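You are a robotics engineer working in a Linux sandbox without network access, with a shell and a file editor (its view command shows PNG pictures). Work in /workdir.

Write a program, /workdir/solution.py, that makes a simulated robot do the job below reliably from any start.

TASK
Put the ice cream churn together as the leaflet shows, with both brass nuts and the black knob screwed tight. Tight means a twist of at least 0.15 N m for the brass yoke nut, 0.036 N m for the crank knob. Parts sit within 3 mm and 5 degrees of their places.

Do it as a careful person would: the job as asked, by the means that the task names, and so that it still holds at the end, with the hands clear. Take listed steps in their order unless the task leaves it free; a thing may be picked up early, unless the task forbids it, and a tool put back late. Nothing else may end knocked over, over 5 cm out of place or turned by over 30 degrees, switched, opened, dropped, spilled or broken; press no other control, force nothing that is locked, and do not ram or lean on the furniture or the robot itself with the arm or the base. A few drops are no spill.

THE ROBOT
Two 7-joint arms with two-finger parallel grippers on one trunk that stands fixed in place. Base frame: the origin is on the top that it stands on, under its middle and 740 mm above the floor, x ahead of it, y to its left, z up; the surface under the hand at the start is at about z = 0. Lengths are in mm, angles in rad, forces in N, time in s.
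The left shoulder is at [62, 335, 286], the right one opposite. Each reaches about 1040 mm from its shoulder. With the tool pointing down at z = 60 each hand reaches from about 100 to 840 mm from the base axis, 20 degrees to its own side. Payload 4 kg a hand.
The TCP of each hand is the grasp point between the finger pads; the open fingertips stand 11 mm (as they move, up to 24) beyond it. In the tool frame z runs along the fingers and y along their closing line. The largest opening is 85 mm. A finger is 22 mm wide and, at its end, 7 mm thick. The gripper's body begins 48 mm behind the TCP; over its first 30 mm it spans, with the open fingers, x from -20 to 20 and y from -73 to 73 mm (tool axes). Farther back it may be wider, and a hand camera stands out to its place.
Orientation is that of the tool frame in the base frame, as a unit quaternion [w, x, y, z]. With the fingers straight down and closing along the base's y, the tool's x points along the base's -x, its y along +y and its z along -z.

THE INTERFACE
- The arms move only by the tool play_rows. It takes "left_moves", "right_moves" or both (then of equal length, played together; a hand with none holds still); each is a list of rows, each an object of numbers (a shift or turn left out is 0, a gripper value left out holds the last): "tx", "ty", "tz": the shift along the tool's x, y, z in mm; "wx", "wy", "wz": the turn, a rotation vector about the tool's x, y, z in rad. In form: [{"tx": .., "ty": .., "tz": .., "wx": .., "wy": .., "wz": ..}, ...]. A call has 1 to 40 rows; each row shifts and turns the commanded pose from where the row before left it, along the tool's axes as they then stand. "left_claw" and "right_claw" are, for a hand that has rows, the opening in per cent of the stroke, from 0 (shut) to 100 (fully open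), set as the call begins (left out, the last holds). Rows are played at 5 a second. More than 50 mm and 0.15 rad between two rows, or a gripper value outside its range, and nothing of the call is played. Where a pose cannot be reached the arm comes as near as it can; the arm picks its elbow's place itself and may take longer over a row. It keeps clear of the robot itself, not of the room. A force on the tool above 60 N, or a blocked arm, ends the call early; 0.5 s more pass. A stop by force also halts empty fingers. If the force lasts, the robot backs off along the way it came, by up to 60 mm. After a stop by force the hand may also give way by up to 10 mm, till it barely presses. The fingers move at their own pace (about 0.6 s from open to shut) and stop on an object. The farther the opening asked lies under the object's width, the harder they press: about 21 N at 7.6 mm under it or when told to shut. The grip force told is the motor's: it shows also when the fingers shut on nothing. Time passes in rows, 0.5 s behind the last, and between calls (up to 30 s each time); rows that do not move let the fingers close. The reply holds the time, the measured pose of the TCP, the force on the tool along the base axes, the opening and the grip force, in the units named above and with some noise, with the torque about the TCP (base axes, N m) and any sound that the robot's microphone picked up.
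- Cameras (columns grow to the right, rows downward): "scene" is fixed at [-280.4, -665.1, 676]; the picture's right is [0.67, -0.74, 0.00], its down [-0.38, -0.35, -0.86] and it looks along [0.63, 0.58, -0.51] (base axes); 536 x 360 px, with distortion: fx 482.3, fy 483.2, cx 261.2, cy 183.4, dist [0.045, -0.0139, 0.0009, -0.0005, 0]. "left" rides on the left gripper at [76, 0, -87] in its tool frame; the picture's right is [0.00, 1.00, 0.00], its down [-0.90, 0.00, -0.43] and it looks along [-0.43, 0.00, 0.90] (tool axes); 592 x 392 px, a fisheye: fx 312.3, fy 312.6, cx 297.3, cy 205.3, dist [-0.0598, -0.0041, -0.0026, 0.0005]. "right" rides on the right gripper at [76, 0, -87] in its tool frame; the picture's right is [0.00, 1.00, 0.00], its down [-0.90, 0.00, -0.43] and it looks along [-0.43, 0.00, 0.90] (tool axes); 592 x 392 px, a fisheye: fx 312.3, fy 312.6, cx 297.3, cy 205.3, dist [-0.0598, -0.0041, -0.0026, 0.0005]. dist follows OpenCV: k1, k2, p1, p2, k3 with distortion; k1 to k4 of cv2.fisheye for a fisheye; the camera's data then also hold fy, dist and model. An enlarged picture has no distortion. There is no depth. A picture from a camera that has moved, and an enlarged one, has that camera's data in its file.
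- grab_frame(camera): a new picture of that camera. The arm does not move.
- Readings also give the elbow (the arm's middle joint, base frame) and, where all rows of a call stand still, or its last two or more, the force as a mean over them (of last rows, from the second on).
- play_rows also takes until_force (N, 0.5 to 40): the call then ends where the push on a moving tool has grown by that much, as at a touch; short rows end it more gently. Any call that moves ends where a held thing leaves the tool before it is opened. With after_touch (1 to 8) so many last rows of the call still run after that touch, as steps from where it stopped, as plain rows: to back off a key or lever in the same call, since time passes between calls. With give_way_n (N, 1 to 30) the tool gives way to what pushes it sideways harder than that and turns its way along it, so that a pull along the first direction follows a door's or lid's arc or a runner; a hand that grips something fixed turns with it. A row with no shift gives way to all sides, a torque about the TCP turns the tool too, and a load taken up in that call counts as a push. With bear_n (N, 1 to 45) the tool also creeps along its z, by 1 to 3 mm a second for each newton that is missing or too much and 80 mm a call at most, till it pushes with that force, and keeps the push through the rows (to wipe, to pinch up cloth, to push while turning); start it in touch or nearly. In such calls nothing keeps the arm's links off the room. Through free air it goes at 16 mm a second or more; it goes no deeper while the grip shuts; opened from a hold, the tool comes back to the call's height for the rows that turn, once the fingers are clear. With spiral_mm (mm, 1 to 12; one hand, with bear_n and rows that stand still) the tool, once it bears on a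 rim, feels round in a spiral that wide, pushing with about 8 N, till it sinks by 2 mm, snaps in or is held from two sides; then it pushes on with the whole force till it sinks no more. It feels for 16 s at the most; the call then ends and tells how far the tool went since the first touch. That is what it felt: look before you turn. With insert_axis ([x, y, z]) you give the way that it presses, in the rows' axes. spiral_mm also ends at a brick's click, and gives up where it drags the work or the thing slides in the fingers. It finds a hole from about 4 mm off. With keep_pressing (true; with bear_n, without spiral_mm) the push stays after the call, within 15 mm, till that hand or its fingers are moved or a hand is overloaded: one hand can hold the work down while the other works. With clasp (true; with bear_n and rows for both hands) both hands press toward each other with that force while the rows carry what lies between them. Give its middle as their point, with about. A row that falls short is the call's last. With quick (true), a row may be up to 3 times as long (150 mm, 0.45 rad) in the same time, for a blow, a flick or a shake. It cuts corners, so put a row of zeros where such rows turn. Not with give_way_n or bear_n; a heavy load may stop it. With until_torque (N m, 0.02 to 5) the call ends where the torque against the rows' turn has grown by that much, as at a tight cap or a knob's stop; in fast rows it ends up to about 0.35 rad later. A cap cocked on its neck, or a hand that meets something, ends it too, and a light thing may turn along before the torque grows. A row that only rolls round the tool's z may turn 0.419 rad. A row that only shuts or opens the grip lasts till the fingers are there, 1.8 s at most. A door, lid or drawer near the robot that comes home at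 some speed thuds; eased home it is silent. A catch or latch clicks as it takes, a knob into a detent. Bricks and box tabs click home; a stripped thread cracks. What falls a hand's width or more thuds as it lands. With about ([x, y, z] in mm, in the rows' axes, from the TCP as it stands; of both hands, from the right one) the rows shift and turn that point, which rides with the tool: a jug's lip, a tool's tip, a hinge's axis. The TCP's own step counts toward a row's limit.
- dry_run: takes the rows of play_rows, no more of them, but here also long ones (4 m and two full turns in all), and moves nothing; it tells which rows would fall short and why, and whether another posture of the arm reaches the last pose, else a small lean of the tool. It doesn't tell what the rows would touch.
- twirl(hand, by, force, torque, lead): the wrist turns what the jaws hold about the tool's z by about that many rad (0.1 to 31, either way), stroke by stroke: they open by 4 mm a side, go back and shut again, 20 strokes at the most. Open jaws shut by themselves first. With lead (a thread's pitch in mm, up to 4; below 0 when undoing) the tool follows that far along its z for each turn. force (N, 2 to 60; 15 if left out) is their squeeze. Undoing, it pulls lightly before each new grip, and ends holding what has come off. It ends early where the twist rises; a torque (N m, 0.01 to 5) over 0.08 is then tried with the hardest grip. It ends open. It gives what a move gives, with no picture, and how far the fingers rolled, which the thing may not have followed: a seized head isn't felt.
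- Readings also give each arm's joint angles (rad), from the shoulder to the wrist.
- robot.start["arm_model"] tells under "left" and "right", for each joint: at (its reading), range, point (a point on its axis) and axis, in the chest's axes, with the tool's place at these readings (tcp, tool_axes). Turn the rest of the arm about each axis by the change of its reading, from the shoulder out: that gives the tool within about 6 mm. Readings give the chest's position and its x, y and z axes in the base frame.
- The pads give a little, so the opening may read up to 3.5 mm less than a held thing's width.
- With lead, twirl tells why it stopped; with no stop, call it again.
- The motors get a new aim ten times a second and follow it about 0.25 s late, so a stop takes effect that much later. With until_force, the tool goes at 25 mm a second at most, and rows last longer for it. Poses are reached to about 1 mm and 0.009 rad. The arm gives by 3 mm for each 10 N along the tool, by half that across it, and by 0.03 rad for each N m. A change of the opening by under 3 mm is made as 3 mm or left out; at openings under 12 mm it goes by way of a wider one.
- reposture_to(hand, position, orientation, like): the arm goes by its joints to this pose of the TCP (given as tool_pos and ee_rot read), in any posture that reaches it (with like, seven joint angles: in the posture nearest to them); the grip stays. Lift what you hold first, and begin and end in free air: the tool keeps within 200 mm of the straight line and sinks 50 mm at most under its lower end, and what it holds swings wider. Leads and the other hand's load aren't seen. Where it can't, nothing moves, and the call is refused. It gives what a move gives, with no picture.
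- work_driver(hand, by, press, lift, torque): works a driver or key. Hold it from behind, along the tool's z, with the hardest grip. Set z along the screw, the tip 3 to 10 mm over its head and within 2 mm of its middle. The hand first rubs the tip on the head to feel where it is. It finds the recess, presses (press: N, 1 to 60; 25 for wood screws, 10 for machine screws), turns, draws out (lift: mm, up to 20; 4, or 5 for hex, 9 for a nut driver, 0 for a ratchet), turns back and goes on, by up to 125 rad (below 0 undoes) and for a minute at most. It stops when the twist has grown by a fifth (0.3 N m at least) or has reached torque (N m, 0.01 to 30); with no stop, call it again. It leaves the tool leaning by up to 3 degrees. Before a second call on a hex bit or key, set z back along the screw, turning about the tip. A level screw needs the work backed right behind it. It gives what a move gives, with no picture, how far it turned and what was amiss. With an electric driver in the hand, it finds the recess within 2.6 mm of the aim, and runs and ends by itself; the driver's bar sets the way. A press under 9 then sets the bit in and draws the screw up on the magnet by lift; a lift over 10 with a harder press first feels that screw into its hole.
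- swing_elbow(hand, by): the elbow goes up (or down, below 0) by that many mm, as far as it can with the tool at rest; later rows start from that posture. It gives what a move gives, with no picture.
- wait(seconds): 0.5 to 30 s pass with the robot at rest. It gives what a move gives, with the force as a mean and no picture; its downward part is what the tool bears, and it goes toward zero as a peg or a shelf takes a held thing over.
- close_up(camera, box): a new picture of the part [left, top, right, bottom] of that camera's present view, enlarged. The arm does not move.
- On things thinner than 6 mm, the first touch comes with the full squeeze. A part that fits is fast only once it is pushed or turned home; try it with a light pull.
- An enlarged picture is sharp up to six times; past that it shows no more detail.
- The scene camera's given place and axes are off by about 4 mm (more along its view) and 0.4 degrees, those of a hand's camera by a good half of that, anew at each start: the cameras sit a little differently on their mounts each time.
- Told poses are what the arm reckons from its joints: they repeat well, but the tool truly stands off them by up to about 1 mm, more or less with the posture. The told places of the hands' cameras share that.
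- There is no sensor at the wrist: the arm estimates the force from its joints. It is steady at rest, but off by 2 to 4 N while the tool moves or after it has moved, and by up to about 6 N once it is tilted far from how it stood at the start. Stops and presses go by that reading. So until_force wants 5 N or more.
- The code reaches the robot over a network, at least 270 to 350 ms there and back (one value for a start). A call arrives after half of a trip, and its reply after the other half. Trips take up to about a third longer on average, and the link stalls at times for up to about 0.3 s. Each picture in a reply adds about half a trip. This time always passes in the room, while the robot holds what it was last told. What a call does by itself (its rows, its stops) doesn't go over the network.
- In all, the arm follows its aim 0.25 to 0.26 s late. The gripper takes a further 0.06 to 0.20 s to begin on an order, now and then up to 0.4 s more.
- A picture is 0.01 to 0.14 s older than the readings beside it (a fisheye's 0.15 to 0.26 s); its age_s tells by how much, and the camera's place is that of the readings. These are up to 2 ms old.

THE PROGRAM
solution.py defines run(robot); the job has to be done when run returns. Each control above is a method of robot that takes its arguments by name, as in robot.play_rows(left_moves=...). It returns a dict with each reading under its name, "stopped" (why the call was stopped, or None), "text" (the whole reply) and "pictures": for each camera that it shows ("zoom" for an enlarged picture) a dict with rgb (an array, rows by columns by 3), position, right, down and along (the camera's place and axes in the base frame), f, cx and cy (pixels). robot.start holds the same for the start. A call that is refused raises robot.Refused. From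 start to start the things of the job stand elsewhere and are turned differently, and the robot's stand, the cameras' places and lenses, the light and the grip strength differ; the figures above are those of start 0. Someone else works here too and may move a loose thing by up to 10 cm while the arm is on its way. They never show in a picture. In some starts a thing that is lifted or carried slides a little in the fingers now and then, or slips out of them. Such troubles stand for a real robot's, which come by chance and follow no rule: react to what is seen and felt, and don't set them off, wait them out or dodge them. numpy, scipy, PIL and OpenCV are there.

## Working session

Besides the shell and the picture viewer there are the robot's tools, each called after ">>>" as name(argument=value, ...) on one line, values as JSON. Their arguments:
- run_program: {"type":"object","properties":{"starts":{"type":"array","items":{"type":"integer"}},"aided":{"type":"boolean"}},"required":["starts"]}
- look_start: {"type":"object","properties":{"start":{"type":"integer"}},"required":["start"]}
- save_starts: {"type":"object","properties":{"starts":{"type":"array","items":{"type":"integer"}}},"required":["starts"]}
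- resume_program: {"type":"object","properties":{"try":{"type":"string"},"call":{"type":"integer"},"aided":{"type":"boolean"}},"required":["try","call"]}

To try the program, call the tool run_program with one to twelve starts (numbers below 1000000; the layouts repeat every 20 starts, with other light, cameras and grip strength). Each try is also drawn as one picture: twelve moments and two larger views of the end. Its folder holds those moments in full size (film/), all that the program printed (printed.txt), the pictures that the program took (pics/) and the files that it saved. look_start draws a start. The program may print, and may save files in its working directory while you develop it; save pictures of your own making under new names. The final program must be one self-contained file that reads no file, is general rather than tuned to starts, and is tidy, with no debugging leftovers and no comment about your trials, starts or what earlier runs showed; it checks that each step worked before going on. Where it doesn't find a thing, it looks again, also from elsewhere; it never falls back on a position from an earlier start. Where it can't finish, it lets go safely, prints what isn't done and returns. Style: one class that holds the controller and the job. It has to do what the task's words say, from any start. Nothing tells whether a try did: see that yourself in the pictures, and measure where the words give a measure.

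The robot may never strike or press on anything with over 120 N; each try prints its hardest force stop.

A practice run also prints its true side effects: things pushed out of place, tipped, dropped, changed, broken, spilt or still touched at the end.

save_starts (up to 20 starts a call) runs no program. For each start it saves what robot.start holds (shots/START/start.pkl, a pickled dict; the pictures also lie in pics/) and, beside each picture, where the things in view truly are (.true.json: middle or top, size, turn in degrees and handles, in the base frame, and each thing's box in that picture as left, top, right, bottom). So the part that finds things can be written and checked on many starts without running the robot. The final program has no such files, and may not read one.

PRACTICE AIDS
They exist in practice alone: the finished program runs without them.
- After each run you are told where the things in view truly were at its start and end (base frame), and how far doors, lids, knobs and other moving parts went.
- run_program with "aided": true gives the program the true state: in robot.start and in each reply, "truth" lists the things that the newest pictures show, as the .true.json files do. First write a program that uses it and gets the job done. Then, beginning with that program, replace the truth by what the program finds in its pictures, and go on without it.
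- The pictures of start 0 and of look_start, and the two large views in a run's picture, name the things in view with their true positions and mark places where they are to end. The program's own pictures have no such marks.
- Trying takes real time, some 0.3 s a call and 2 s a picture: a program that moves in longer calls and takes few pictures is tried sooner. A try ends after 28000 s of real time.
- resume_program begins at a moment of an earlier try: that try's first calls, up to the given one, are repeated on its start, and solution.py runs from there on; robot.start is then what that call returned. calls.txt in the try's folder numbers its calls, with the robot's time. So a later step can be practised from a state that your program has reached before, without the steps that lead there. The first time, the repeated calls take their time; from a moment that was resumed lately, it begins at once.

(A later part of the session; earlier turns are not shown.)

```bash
            return
        side = np.sign(self.arms[hand].shoulder[1])
        for place, yaw in product(((300, 560, 390), (420, 520, 420)), (-150, 150, 90, -90)):
            goal = pointing_down(np.multiply(place, (1, side, 1)), side * yaw * DEG)
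            if self.travel(hand, goal, opening=None if self.carries(hand) else WIDE_OPEN):
                self.parked.add(hand)
                return
        raise RuntimeError(f"the {hand} hand finds no way aside")

    def reach_first(self, plans, tries=10):
        """Travels to the goal of the first plan that works out, with the other hand out of the way."""
        failed = []
        for _, plan in plans:
            if any(plan.hand == other.hand and angle_between(plan.goal, other.goal) < 0.4
                   and norm(plan.goal[:3, 3] - other.goal[:3, 3]) < 50 for other in failed):
                continue
            self.park(HANDS[plan.hand == HANDS[0]])
            if self.travel(plan.hand, plan.goal, plan.then, plan.opening):
                return plan
            failed.append(plan)
            if len(failed) == tries:
                break
        return None

    # ------------------------------------------------------------ looking

    def picture(self, hand, centre, radius=None, settle=True):
        """A hand camera's enlarged view of a ball, or a wide one round its centre."""
        if settle:
            self.call("wait", seconds=0.5)
        camera, tool = self.cameras[hand], self.tool(hand)
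        camera.lens.pose = tool @ camera.mount @ camera.offset
        size = np.array(camera.lens.image.shape[1::-1])
        half = 135
        if radius is not None:
            span = np.arcsin(min(1, radius / norm(centre - camera.lens.pose[:3, 3])))
            half = np.clip(camera.lens.focal[0] * span, 50, 170)
        middle = np.clip(project(camera.lens, np.array([centre], float))[0], half, size - half)
        box = [int(edge) for edge in (*(middle - half), *(middle + half))]
        picture = self.call("close_up", camera=hand, box=box)["pictures"]["zoom"]
        fingers = hand_shape(hand_boxes(self.opening(hand))[:5])
        view = make_view(picture, told_pose(picture) @ camera.offset, [(fingers, tool, 0.5)])
        view.told, view.hand = told_pose(picture), hand
        return view

    def face(self, eye, target, hands=None, yaws=range(0, 360, 30)):
        """Brings the camera of a free hand to the eye point, facing the target. Gives that hand."""
        scene, options = self.scene(), []
        sight = unit(np.subtract(target, eye))
        for hand in hands or self.free_hands():
            for yaw, pitch in product(yaws, (-15, 0, 15, 30, 45)):
                tool = pointing_down((0, 0, 0), yaw * DEG, pitch * DEG)
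                x, y, z = sight @ tool[:3, :3]
                ahead, aside = np.arctan2(-x, z) / DEG, np.arcsin(y) / DEG
                if 0 < ahead < 33 and abs(aside) < 20:
                    tool[:3, 3] = eye - apply(tool, self.cameras[hand].mount[:3, 3])
                    cost = (abs(ahead - 16) + abs(aside)) / 35 + abs(pitch) / 60 + self.effort(hand, [tool])[0]
                    options.append((cost, Record(hand=hand, goal=tool, then=(), opening=WIDE_OPEN)))
        plans = cheapest_first(options, lambda plan: crowding(clearance(scene, plan.goal, WIDE_OPEN) - 5))
        plan = self.reach_first(plans, 4)
        return plan and plan.hand

    def survey(self):
        """Wide views of the whole table, from other places each time."""
        rows = ((300, 440), (480, 230), (350, 560))[self.surveys % 3]
        self.surveys += 1
        views = []
        for k, y in enumerate(range(-380, 541, 80)):
            spot = np.array([rows[k % 2], y, 0.0])
            if hand := self.face(spot + 448 * Z, spot):
                views.append(self.picture(hand, spot))
        if len(views) < 2:
            raise RuntimeError("the hands cannot get a view of the table")
        return views

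    def set_up(self):
        """Finds the pail, learns from it how the cameras sit, and finds everything else."""
        views = self.survey()
        self.take_stock(views, ("pail", "leaflet"))
        pail = self.things["pail"]
        if pail.pose is None:
            raise RuntimeError("the pail is not to be seen")
        for hand in sorted(HANDS, key=self.parked.__contains__):
            centre, round_views = apply(pail.pose, (0, 0, 100)), []
            for yaw in (45, 135, 225, 315):
                if self.face(centre - 76 * compass(yaw * DEG) + 265 * Z, centre, [hand], [yaw]):
                    round_views.append(self.picture(hand, centre, 115))
            pose, offset = calibrate(pail.body, pail.pose, round_views)
            if len(round_views) < 3 or agreement(pail.body, pose, round_views)[0] < 0.6:
                raise RuntimeError("the pail is not where it was")
            pail.pose, self.cameras[hand].offset = pose, offset
        for view in views:
            view.pose = view.told @ self.cameras[view.hand].offset
        self.things["leaflet"].pose = None
        self.take_stock(views, list(self.things)[1:])

    def loose_things(self):
        return [name for name in self.things if name not in self.mounted and not (self.load and self.load.name == name)]

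    def note(self, name, pose):
        """Notes a thing's pose. What is mounted goes along with a pail that has moved."""
        item = self.things[name]
        if name == "pail" and item.pose is not None:
            if pose is None:
                return
            pose = pose @ turn(Z * np.pi * round(heading(inverse(pose) @ item.pose) / np.pi))
            step = pose @ inverse(item.pose)
            if norm(apply(step, item.pose[:3, 3]) - item.pose[:3, 3]) + 90 * abs(heading(step)) > 3:
                for part in self.mounted:
                    self.things[part].pose = step @ self.things[part].pose
        item.pose = pose

    def still_there(self, name, views):
        """Whether the views leave no doubt that a thing is where it was, or hardly show that place."""
        item, others = self.things[name], self.others(name)
        views = [view for view in views if in_picture(view, project(view, apply(item.pose, [item.body.centre])), 30)[0]
                 and len(visible_edges(item.body, item.pose, view, others)) > 25]
        if len(views) < 2:
            return True
        pose = fit(item.body, item.pose, views, (0.05, 0.05, 0.1, 3, 3, 2) if item.grips else LEVEL_DOUBT, others)
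        if agreement(item.body, pose, views, others)[0] < 0.3:
            return False
        if name == "pail":
            self.note(name, upright(pose[:3, 3] * (1, 1, 0), heading(pose)))
        return True

    def take_stock(self, views, names):
        """Searches the views for those of the things that are not where they were. Gives these."""
        gone = [name for name in names if self.things[name].pose is None or not self.still_there(name, views)]
        volume = edge_volume(views) if gone else None
        for name in gone:
            self.note(name, None)
        for name in gone:
            others = self.others(name, *(self.mounted if name == "pail" else ()))
            if name in BOARDS:
                others += [(board.body, board.pose, 0.5) for board in map(self.things.get, BOARDS)
                           if board.pose is not None]
            pose, score = search(volume, views, self.things[name], others)
            self.note(name, pose if score > 0.48 else None)
        return gone

    def look_round(self, name):
        """Close and wide views of a thing from three sides."""
        item, others = self.things[name], self.others(name)
        centre, close, wide = apply(item.pose, item.body.centre), [], []
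        top = centre + Z * (apply(item.pose, item.body.corners)[:, 2].max() - centre[2])
        for side in (90, 180, 270, 0, 135, 315, 225, 45):
            eye = centre + 75 * compass(side * DEG) + Z * max(345 - centre[2], 2.2 * item.body.radius)
            if any(hidden(body.solids, apply(inverse(pose), [top]), apply(inverse(pose), eye), 0)[0]
                   for body, pose, _ in others if name not in self.mounted):
                continue
            if hand := self.face(eye, centre):
                close.append(self.picture(hand, centre, item.body.radius + 12))
                wide.append(self.picture(hand, centre, settle=False))
            if len(close) == 3:
                break
        return close, wide

    def inspect(self, name):
        """Measures a thing's pose from close by, and sees whether its neighbours are still there.
        Tells whether it was where it was thought to be."""
        item = self.things[name]
        close, wide = self.look_round(name)
        if len(close) < 2:
            raise RuntimeError(f"the hands cannot get a view of the {name}")
        neighbours = [other for other in self.loose_things() if other != name and self.things[other].pose is not None
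                      and (other == "pail" or self.things[other].grips)]
        if not all([self.still_there(other, wide) for other in neighbours]):
            self.take_stock(self.survey(), self.loose_things())
            return False
        pose, score = self.measure(name, close)
        if score > 0.38:
            self.note(name, pose)
            return True
        item.ruled_out = [item.pose]
        if name in self.mounted:
            self.mounted.remove(name)
        item.pose = None
        self.take_stock(wide, [name])
        return False

    def measure(self, name, views):
        """A part's pose in the views and how well it fits them; level if that fits as well."""
        item, others = self.things[name], self.others(name)
        spins = range(0, 360, 15) if name == "crank" and name in self.mounted else (0,)
        poses = [fit(item.body, item.pose @ turn(Z * spin * DEG), views, (0.15, 0.15, 0.15, 4, 4, 4), others)
                 for spin in spins]
        score, pose = max(((agreement(item.body, pose, views, others)[0], pose) for pose in poses),
                          key=lambda entry: entry[0])
        if abs(pose[2, 2]) > 0.97:
            axis = np.cross(pose[:3, 2], Z) * np.sign(pose[2, 2])
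            level = turn(unit(axis) * np.arcsin(norm(axis)), apply(pose, item.body.centre)) @ pose
            level = fit(item.body, level, views, (0.002, 0.002, 0.1, 3, 3, 3), others)
            if agreement(item.body, level, views, others)[0] > score - 0.02:
                pose = level
        foot = apply(pose, item.body.corners)[:, 2].min()
        floor = BOARD_TOP if foot > BOARD_TOP / 2 + 1 else 0
        if abs(foot - floor) < 4 and name not in self.mounted:
            pose = shift(0, 0, floor - foot) @ pose
        return pose, score

    def locate(self, name):
        """Makes sure where a part is, searching the table for it if need be."""
        item = self.things[name]
        for _ in range(4):
            if item.pose is None:
                self.take_stock(self.survey(), self.loose_things())
            if item.pose is not None and self.inspect(name):
                item.ruled_out = []
                return
        raise RuntimeError(f"the {name} is not to be found")

    def look_in_hand(self):
        """Measures how the load sits in the fingers. Gives how far it is from what was thought, in mm."""
        load, body = self.load, self.things[self.load.name].body
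        before = self.tool(load.hand) @ load.held
        view = self.picture(load.hand, apply(before, body.centre), body.radius + 8)
        tool, others = self.tool(load.hand), self.others()
        before = tool @ load.held
        closing, axis = tool[:3, 1], before[:3, 2]
        across = unit(np.cross(closing, axis))
        pads = frame(across, closing, np.cross(across, closing), apply(tool, Z * (fingertip(load.site.width) - 8)))
        doubt = doubt_about(pads, (0.012, 0.08, 0.1, 2, 0.4, 2), apply(before, body.centre))
        slides = [(0, 0, 0, 0), *product((-4, 4), (-8, -3, 3), (0,), (0,)),
                  *product((0,), (-5, 0), (-0.4, -0.25, -0.12, 0.12, 0.25, 0.4), (0,)), (0, 0, 0, 0.15), (0, 0, 0, -0.15)]
        best, best_score = before, 0.0
        for x, z, pitch, spin in slides:
            start = pads @ shift(x, 0, z) @ turn((0, pitch, spin)) @ inverse(pads) @ before
            pose = fit(body, start, [view], doubt, others, (2, 1.2, 0.7, 0.4, 0.25, 0.25))
            score = agreement(body, pose, [view], others)[0]
            if score > best_score + 0.03:
                best, best_score = pose, score
            if best_score > 0.62:
                break
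        load.held = inverse(tool) @ best
        return norm(apply(best, body.corners) - apply(before, body.corners)).max()

    # ------------------------------------------------------------ taking and putting

    def pick(self, name):
        """Takes hold of a part. Tells whether it can be mounted in that grip."""
        item = self.things[name]
        plan = self.reach_first(self.pick_plans(name))
        if plan is None:
            raise RuntimeError(f"no hand can get at the {name}")
        hand, others = plan.hand, self.others(name)
        view = self.picture(hand, apply(item.pose, item.body.centre), item.body.radius + 8)
        pose = fit(item.body, item.pose, [view], (0.01, 0.01, 0.05, 2, 2, 0.4), others)
        if agreement(item.body, pose, [view], others)[0] < 0.3:
            raise RuntimeError(f"the {name} is no longer where it was")
        self.move(hand, pose @ plan.grasp.tool @ shift(0, 0, -RUN_UP + 8))
        self.feel_down(hand, pose @ plan.grasp.tool)
        self.set_fingers(hand, 0)
        if not -4.5 < self.opening(hand) - plan.grasp.site.width < 3:
            self.let_go(hand, plan.opening)
            raise RuntimeError(f"the fingers did not shut on the {name} as they should")
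        self.load = Record(hand=hand, name=name, site=plan.grasp.site, held=inverse(plan.grasp.tool))
        item.pose = None
        if name in self.mounted:
            self.mounted.remove(name)
        return plan.direct

    def pick_plans(self, name):
        item, scene, target = self.things[name], self.scene(name), self.scene(name)
        found, options = list(grasps(item)), []
        tools = [item.pose @ grasp.tool for _, grasp in found]
        for hand in HANDS if found else ():
            for (cost, grasp), tool, effort in zip(found, tools, self.effort(hand, tools)):
                for direct, spare in product((True, False), (SPARE, SPARE / 2)):
                    if not direct or grasp.site.last and abs(grasp.pitch) < 31 * DEG:
                        plan = Record(hand=hand, grasp=grasp, direct=direct, opening=grasp.site.width + spare,
                                      goal=tool @ shift(0, 0, -RUN_UP), then=[tool])
                        detour = 2 * abs(grasp.pitch) if direct else 4
                        options.append((cost + effort + detour + (spare < SPARE), plan))

        def further_cost(plan):
            grasp, tool = plan.grasp, plan.then[0]
            room = min(clearance(scene, tool, plan.opening), clearance(scene, plan.goal, plan.opening),
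                       clearance(scene, tool, grasp.site.width))
            if room < 0 or not fits_fingers(item.body, grasp.site, grasp.tool):
                return np.inf
            held = inverse(grasp.tool)
            if plan.direct:
                onward = self.seat_plans(plan.hand, name, grasp.site, held, target)
                return crowding(room) + next(onward, (np.inf,))[0]
            stands = [cost for cost, pose in set_down_poses(item.body, held)
                      if lowest(pose @ grasp.tool, grasp.site.width) > 2]
            return crowding(room) + 1 + min(stands, default=np.inf)

        return cheapest_first(options, further_cost)

    def let_go(self, hand, opening):
        """Opens the fingers and draws them back."""
        if self.carries(hand):
            self.things[self.load.name].pose = self.tool(hand) @ self.load.held
            self.load = None
        self.set_fingers(hand, opening)
        self.move(hand, self.aim[hand] @ shift(0, 0, -RUN_UP), step=20)

    def set_down(self):
        """Stands the load on a free spot, upright if this grip allows, so that it can be taken anew."""
        load, item, scene = self.load, self.things[self.load.name], self.scene()
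        hand, opening = load.hand, load.site.width + SPARE
        spots = np.array(list(product(range(220, 461, 40), range(-440, 481, 40), (0.0,))))
        footprint = np.vstack([circle(radius, 0, sides=12) for radius in (1, 16, min(item.body.radius, 50) + 5)])
        floors = ground(scene.boards, spots[:, None] + footprint)
        room = cKDTree(scene.cloud[:, :2]).query(spots[:, :2])[0]
        free = (np.ptp(floors, axis=1) == 0) & (room > 60)
        options = []
        for cost, pose in set_down_poses(item.body, load.held):
            for spot, floor, gap in zip(spots[free], floors[free, 0], room[free]):
                spot = spot + Z * floor
                again = min(strain(arm, [pointing_down(spot + 40 * Z, np.pi)])[0] for arm in self.arms.values())
                tools = [upright(spot, yaw * DEG) @ pose @ inverse(load.held) for yaw in range(0, 360, 30)]
                handy = max(0, 130 - gap) / 40 + again + norm(spot[:2] - self.aim[hand][:2, 3]) / 400
                options += [(cost + handy + effort, Record(hand=hand, goal=shift(0, 0, 25) @ tool, opening=None,
                                                           then=[tool, tool @ shift(0, 0, -RUN_UP)]))
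                            for tool, effort in zip(tools, self.effort(hand, tools))]
        cargo = self.cargo(load.name, load.held)
        plan = self.reach_first(cheapest_first(options, lambda plan: crowding(min(
            clearance(scene, plan.goal, opening, cargo), *(clearance(scene, tool, opening) for tool in plan.then)) - 10)))
        if plan is None:
            raise RuntimeError(f"there is no place to put the {load.name} down")
        wanted = plan.then[0] @ load.held
        self.look_in_hand()
        tool = wanted @ inverse(load.held)
        self.move(hand, shift(0, 0, 15) @ tool)
        self.move(hand, shift(0, 0, -6) @ tool, until_force=5)
        self.let_go(hand, opening)
        item.pose = wanted

    def seat(self, name):
        """The pose in which a part goes in, and the turns about its axis that do as well."""
        pail, height = self.things["pail"].pose, SEATS[name][0]
        turns = np.arange(0, 360, {"yoke": 180, "crank": 90}.get(name, 15)) * DEG
        if name in NUTS:
            return pail @ shift(self.stud_sides[name] * STUD_X, 0, height), turns
        if name in ("can", "yoke"):
            return pail @ shift(0, 0, height), turns
        support = self.things["can" if name in ("dasher", "cover") else "dasher"].pose
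        place = apply(support, Z * (108 if name in ("dasher", "cover") else DASHER_TOP - 8))
        return upright((*place[:2], height), heading(support)), turns

    def seat_plans(self, hand, name, site, held, scene):
        seat, turns = self.seat(name)
        tools = [seat @ turn(Z * angle) @ inverse(held) for angle in turns]
        hover = shift(0, 0, SEATS[name][1] + 20 - SEATS[name][0])
        costs = self.effort(hand, tools) + strain(self.arms[hand], [hover @ tool for tool in tools])
        cargo, opening = self.cargo(name, held), site.width + SPARE
        options = [(cost, Record(hand=hand, goal=hover @ tool, opening=None, turn=angle,
                                 then=[hover @ tool @ shift(0, 45, 0), hover @ tool @ shift(0, -45, 0), tool]))
                   for cost, tool, angle in zip(costs, tools, turns)]
        return cheapest_first(options, lambda plan: crowding(min(
            *(clearance(scene, pose, site.width, cargo) for pose in plan.then[:2]),
            *(clearance(scene, plan.then[2] @ shift(0, 0, back), opening) for back in (0, -RUN_UP)))))

    def sight_seat(self, name):
        """Measures, past the load, what it goes on to. Gives its seat and where it first engages."""
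        hand, hover = self.load.hand, self.aim[self.load.hand]
        supports = {"can": ["pail"], "dasher": ["can"], "cover": ["can", "dasher"], "yoke": ["pail", "dasher"],
                    "crank": ["dasher"], "knob": ["dasher"]}.get(name, [])
        height, radius = {"can": (110, 115), "dasher": (122, 60), "cover": (150, 55), "yoke": (135, 115),
                          "crank": (170, 24), "knob": (175, 24)}.get(name, (138, 24))
        centre, views = np.array([*self.seat(name)[0][:2, 3], height]), []
        for side in (45, -45):
            self.move(hand, hover @ shift(0, side, 0))
            views.append(self.picture(hand, centre, radius))
            views[-1].blockers.append((self.things[name].body, self.tool(hand) @ self.load.held, 1.5))
        self.move(hand, hover)
        scores = []
        for support in supports:
            item, others = self.things[support], self.others(support)
            starts = [item.pose @ turn(Z * spin * DEG) for spin in ((0, 22, -22, 45) if name == "crank" else (0,))]
            doubt = (0.01, 0.01, 0.2, 3, 3, 0.7) if support == "dasher" else LEVEL_DOUBT
            poses = [fit(item.body, start, views, doubt, others) for start in starts]
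            score, pose = max(((agreement(item.body, pose, views, others)[0], pose) for pose in poses),
                              key=lambda entry: entry[0])
            scores.append(score)
            if score > 0.3:
                self.note(support, pose)
        seat = self.seat(name)[0]
        if name in NUTS:
            others = self.others("pail")
            stud = fit(self.stud, upright(seat[:3, 3] * (1, 1, 0)), views, (0.002, 0.002, 0.01, 2, 2, 1), others)
            scores.append(agreement(self.stud, stud, views, others)[0])
            seat[:2, 3] = apply(stud, Z * STUD_TOP)[:2]
        if scores[0] < 0.3:
            self.take_stock(self.survey(), self.loose_things())
            raise RuntimeError(f"the place for the {name} is not where it was")
        entry = apply(self.things["dasher"].pose, Z * DASHER_TOP) if name in ("cover", "yoke") else seat[:3, 3]
        return seat, entry

    def insert(self, name):
        """Brings the load to its seat on the churn and lets go of it there."""
        load = self.load
        plan = self.reach_first(self.seat_plans(load.hand, name, load.site, load.held, self.scene()))
        if plan is None:
            self.set_down()
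            raise RuntimeError(f"the {name} cannot be mounted in this grip")
        hand, (height, meets) = load.hand, SEATS[name]
        seat, entry = self.sight_seat(name)
        seat = seat @ turn(Z * plan.turn)

        def tool_at(place, z):
            return upright((*place[:2], z), heading(seat)) @ inverse(load.held)

        for _ in range(3):
            change = self.look_in_hand()
            self.move(hand, tool_at(entry, meets + 16))
            if change < 4:
                break
        touched = self.move(hand, tool_at(entry, meets - 6), tool_at(seat[:3, 3], (height + meets) / 2 + 3 * (meets - height > 20)),
                            tool_at(seat[:3, 3], height - 6), until_force=7)
        if touched and self.load_height() > height + 3:
            down = (-Z @ self.aim[hand][:3, :3]).tolist()
            self.play(hand, [{}] * 2, None, bear_n=6, spiral_mm=3, insert_axis=down)
            if self.load_height() > height + 3:
                self.move(hand, shift(0, 0, height - 6 - self.load_height()) @ self.aim[hand], until_force=7)
        if not touched or abs(self.load_height() - height) > 3.5:
            self.lift(hand, shift(0, 0, meets + 20 - self.load_height()) @ self.aim[hand])
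            raise RuntimeError(f"the {name} did not go home")
        self.let_go(hand, load.site.width + SPARE)
        self.things[name].pose = seat
        self.mounted.append(name)

    def load_height(self):
        return (self.tool(self.load.hand) @ self.load.held)[2, 3]

    def in_place(self, name):
        """Whether a part, as last measured, sits where it belongs."""
        pose = inverse(self.things["pail"].pose) @ self.things[name].pose
        off = norm(pose[:2, 3] - (self.stud_sides.get(name, 0) * STUD_X, 0))
        low, high = SCREWED_DOWN.get(name, SEATS[name][0]), SEATS[name][0]
        slack, slant = {"can": (2.2, 3), "dasher": (5, 4), "yoke": (3, 3)}.get(name, (4, 10))
        return off < slack and lean(pose) < slant * DEG and low - 3.5 < pose[2, 3] < high + 3.5

    def mount(self, name):
        """One attempt to get a part into its place; it ends with the part seen there."""
        for _ in range(5):
            if self.load is None:
                self.locate(name)
                if name in NUTS and name not in self.stud_sides:
                    nearer = np.sign(apply(inverse(self.things["pail"].pose), self.things[name].pose[:3, 3])[0])
                    self.stud_sides[name] = -sum(self.stud_sides.values()) or nearer
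                if self.in_place(name):
                    if name not in self.mounted:
                        self.mounted.append(name)
                    return
                if not self.pick(name):
                    self.set_down()
                    continue
            self.insert(name)
        raise RuntimeError(f"the {name} does not stay in its place")

    # ------------------------------------------------------------ screwing

    def stand_over(self, place, yaws, sweeps, opening, scene, hands=HANDS):
        """Brings a hand upright to the place, at a yaw from which it can roll through one of the sweeps."""
        options = []
        for hand, yaw, (rank, sweep) in product(hands, yaws, enumerate(sweeps)):
            tool = pointing_down(place, yaw)
            arc = [tool @ turn(Z * angle) for angle in np.linspace(0, sweep, int(abs(sweep) / 0.6) + 2)[1:]]
            joints, room = postures(self.arms[hand], [tool, *arc])
            smooth = np.abs(np.diff(joints, axis=0)).max((0, 2)) < 3
            cost = self.effort(hand, [tool])[0] + 4 * max(0, 0.45 - (room.min(0) * smooth).max()) + 2 * rank
            options.append((cost, Record(hand=hand, goal=tool, then=arc, opening=opening, sweep=sweep)))
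        plan = self.reach_first(cheapest_first(options, lambda plan: crowding(
            min(clearance(scene, tool, opening) for tool in (plan.goal, *plan.then)))), 16)
        if plan is None:
            raise RuntimeError("no hand has room to turn there")
        return plan

    def spin_down(self, name, angle):
        """Runs a nut down its stud by twisting shut fingertips on its top: the yoke leaves no room to grip and turn."""
        top = apply(self.things[name].pose, 17 * Z)
        plan = self.stand_over(top + Z * (fingertip(0) + 6), np.arange(0, 360, 30) * DEG, (4.7, 3.1, 1.6), 0, self.scene(name))
        start = plan.goal
        for _ in range(round(angle / plan.sweep)):
            if not self.move(plan.hand, shift(0, 0, -13) @ start, until_force=5):
                raise RuntimeError(f"the fingertips missed the {name}")
            start = shift(0, 0, self.aim[plan.hand][2, 3] + 4 - start[2, 3]) @ start
            self.roll(plan.hand, plan.sweep, bear_n=6)
            self.move(plan.hand, start @ turn(Z * plan.sweep))
            self.roll(plan.hand, -plan.sweep)
        self.things[name].pose[2, 3] = np.clip(start[2, 3] - 4 - fingertip(0) - 17, SCREWED_DOWN[name], SEATS[name][0])

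    def twist(self, hand, **arguments):
        """Turns what is between the fingers. Tells whether it resisted with the torque asked almost at once."""
        text = self.call("twirl", hand=hand, **arguments)["text"]
        self.aim[hand] = self.tool(hand)
        rolled = float(text.split("fingers rolled:")[1].split()[0])
        return "rose to the torque" in text and abs(rolled) < 0.3

    def tighten_nut(self, name):
        item = self.things[name]
        for angle in (47, 14, 14, 14):
            self.spin_down(name, angle)
            place = apply(item.pose, Z * (5 + fingertip(27)))
            yaws = heading(self.things["pail"].pose) + np.array([15, 195]) * DEG
            plan = self.stand_over(place, yaws, (0.65,), 38, self.scene(name, "yoke", "pail"))
            for _ in range(4):
                self.move(plan.hand, plan.goal)
                if self.twist(plan.hand, by=0.5, torque=0.25, lead=1):
                    self.move(plan.hand, plan.goal)
                    self.let_go(plan.hand, 38)
                    return
            self.let_go(plan.hand, 38)
        raise RuntimeError(f"the {name} does not come tight")

    def holder_plans(self, axis):
        """Ways to lay shut fingers in the handle's path, from the side, clear of a hand that turns the knob."""
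        turner = hand_shape(hand_boxes(36), 12).cloud
        swept = [apply(pointing_down(axis + 36 * Z, yaw * DEG), turner) for yaw in range(0, 360, 20)]
        scene, options = self.scene(extra=swept), []
        for hand, side, slope, way in product(HANDS, np.arange(0, 360, 15) * DEG, (15, 25), (1, -1)):
            inward, along = -unit(compass(side) + np.tan(slope * DEG) * Z), way * np.cross(Z, compass(side))
            path = np.array([*axis[:2], 187]) + CRANK_REACH * compass(side)
            tool = frame(np.cross(along, inward), along, inward, path - (fingertip(0) - 10) * inward)
            plan = Record(hand=hand, goal=tool @ shift(0, 0, -RUN_UP), then=[tool], opening=0)
            options.append((self.effort(hand, [tool])[0], plan))
        return cheapest_first(options, lambda plan: crowding(
            min(clearance(scene, tool, 0) for tool in (plan.goal, *plan.then))))

    def tighten_knob(self):
        """One hand stops the crank's handle while the other screws the knob down."""
        knob = self.things["knob"].pose[:3, 3]
        stop = self.reach_first(self.holder_plans(knob), 16)
        if stop is None:
            raise RuntimeError("no hand can stop the crank")
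        self.feel_down(stop.hand, stop.then[0])
        self.holder = stop.hand
        try:
            plan = self.stand_over(knob + Z * (12 + fingertip(26)), np.arange(0, 360, 30) * DEG, (2.0,), 36,
                                   self.scene("knob"), self.free_hands())
            tight = False
            for _ in range(6):
                if tight := self.twist(plan.hand, by=25, torque=0.15, lead=0.8):
                    break
            self.let_go(plan.hand, 36)
            self.park(plan.hand)
        finally:
            self.holder = None
        self.let_go(stop.hand, 0)
        if not tight:
            raise RuntimeError("the knob does not come tight")

    def tighten(self, name):
        """One attempt to screw a nut or the knob tight; it ends with the part seen screwed down."""
        self.mount(name)
        if name in NUTS:
            self.tighten_nut(name)
        else:
            self.tighten_knob()
        self.things[name].pose[2, 3] = SCREWED_DOWN[name]
        self.locate(name)
        if not self.in_place(name) or self.things[name].pose[2, 3] > SCREWED_DOWN[name] + 2.5:
            raise RuntimeError(f"the {name} is not down on its seat")

    def set_crank(self):
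        """Turns the crank by its knob till it stands across the yoke, as in the leaflet."""
        for _ in range(5):
            self.locate("crank")
            crank, knob = self.things["crank"], self.things["knob"].pose[:3, 3]
            angle = wrap(heading(crank.pose) - heading(self.things["pail"].pose) - np.pi / 2 - 1.2, np.pi) + 1.2
            if abs(angle) < 2 * DEG:
                return
            plan = self.stand_over(knob + Z * (14 + fingertip(26)), np.arange(0, 360, 30) * DEG, (angle,), 34,
                                   self.scene("knob", "crank"))
            self.set_fingers(plan.hand, 0)
            self.roll(plan.hand, angle)
            crank.pose = crank.pose @ turn(-Z * angle)
            self.let_go(plan.hand, 34)
        raise RuntimeError("the crank does not stay across the yoke")

    # ------------------------------------------------------------ the whole

    def persist(self, step, *arguments, attempts=5):
        """Tries a step till it works. Tells whether it did."""
        for attempt in range(attempts):
            try:
                if attempt % 2 == 0 and attempt and self.load is not None:
                    self.set_down()
                step(*arguments)
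                return True
            except (RuntimeError, self.robot.Refused) as trouble:
                print(f"Setback: {trouble}.")
        return False

    def clear_hands(self):
        if self.load is not None:
            self.set_down()
        for hand in HANDS:
            self.park(hand)

    def build(self):
        steps = [("find the parts", self.set_up, ())]
        for name in ORDER:
            screwed = name in SCREWED_DOWN
            steps.append((f"{'screw on' if screwed else 'mount'} the {name}", self.tighten if screwed else self.mount, (name,)))
        steps.append(("set the crank across the yoke", self.set_crank, ()))
        while steps and self.persist(steps[0][1], *steps[0][2]):
            print(f"Done: {steps.pop(0)[0]}.")
        self.persist(self.clear_hands, attempts=3)
        print("Not done: " + "; ".join(step[0] for step in steps) + "." if steps else "The churn is put together.")


def run(robot):
    ChurnBuilder(robot).build()
E
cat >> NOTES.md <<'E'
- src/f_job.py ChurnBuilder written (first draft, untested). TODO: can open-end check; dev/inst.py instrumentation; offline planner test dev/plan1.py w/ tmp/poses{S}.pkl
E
cat > dev/plan1.py <<'E'
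exec(open('/workdir/dev/env.py').read())
class R: pass
def mk(s):
    r=R(); r.start=pickle.load(open(f'shots/{s}/start.pkl','rb')); b=ChurnBuilder(r)
    for n,p in pickle.load(open(f'tmp/poses{s}.pkl','rb')).items():
        t=b.things[n]
        if t.grips:
            if n in NUTS: p=upright(p[:3,3])
            if n=='can' and lean(p)>1 and p[0,2]<0: p=p@turn(X*np.pi,(0,0,54))
            foot=apply(p,t.body.corners)[:,2].min(); p=shift(0,0,(9 if foot>5.5 else 0)-foot)@p
        t.pose=p
    b.stud_sides={NUTS[0]:1,NUTS[1]:-1}
    return b
if __name__=='__main__':
  for s in sys.argv[1].split(','):
    b=mk(int(s)); out=[]
    for n in ORDER:
        t0=time.time(); c,p=next(b.pick_plans(n),(np.inf,None)); P=b.things[n].pose
        if p is None: out.append(f'{n} NONE {time.time()-t0:.0f}s')
        else: out.append(f"{n} {c:.1f}{p.hand[0]}"+(f" p{p.grasp.pitch/DEG:.0f}" if abs(p.grasp.pitch)>.01 else '')+('' if p.direct else f' STAGE el{np.arcsin(-p.goal[2,2])/DEG:.0f}')+(' narrow' if p.opening-p.grasp.site.width<10 else '')+(f' {time.time()-t0:.0f}s' if time.time()-t0>3 else '')+(f" tip{apply(p.grasp.tool,Z*fingertip(p.grasp.site.width))[2]:.1f}" if s=='0' else ''))
        b.things[n].pose=b.seat(n)[0]; b.mounted.append(n)
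        if n in NUTS: b.things[n].pose[2,3]=129.5
    c,p=next(b.holder_plans(b.things['knob'].pose[:3,3]),(np.inf,None))
    print(s,'; '.join(out),'| holder %.1f'%c,p and (p.hand,p.goal[:3,2].round(1),p.goal[2,0].round(1)))
E
(python3 dev/plan1.py 0,1,3,6,7 > tmp/o1.txt 2>&1 &  python3 dev/plan1.py 11,12,13,16,17 > tmp/o2.txt 2>&1; wait); cat tmp/o1.txt tmp/o2.txt | tail -20
```

```text
Still running in the background as job /tmp/bash_jobs.1000/3c4803bcacac (pid 3685).
```

```bash
cd /workdir; ps aux | grep -c plan1; cat tmp/o1.txt tmp/o2.txt | head -50; wc src/*.py; cat dev/build.sh
```

```text
3
  235  1058  8361 src/a_geom.py
  159   975  7822 src/b_parts.py
  141   969  7372 src/c_fit.py
  138   968  7383 src/cs_search.py
   76   525  4049 src/d_arm.py
  135   850  6052 src/e_plan.py
  794  4655 42497 src/f_job.py
 1678 10000 83536 total
#!/bin/bash
cd /workdir; cat src/*.py "$@" > solution.py; python3 -m py_compile solution.py && wc -l solution.py
```

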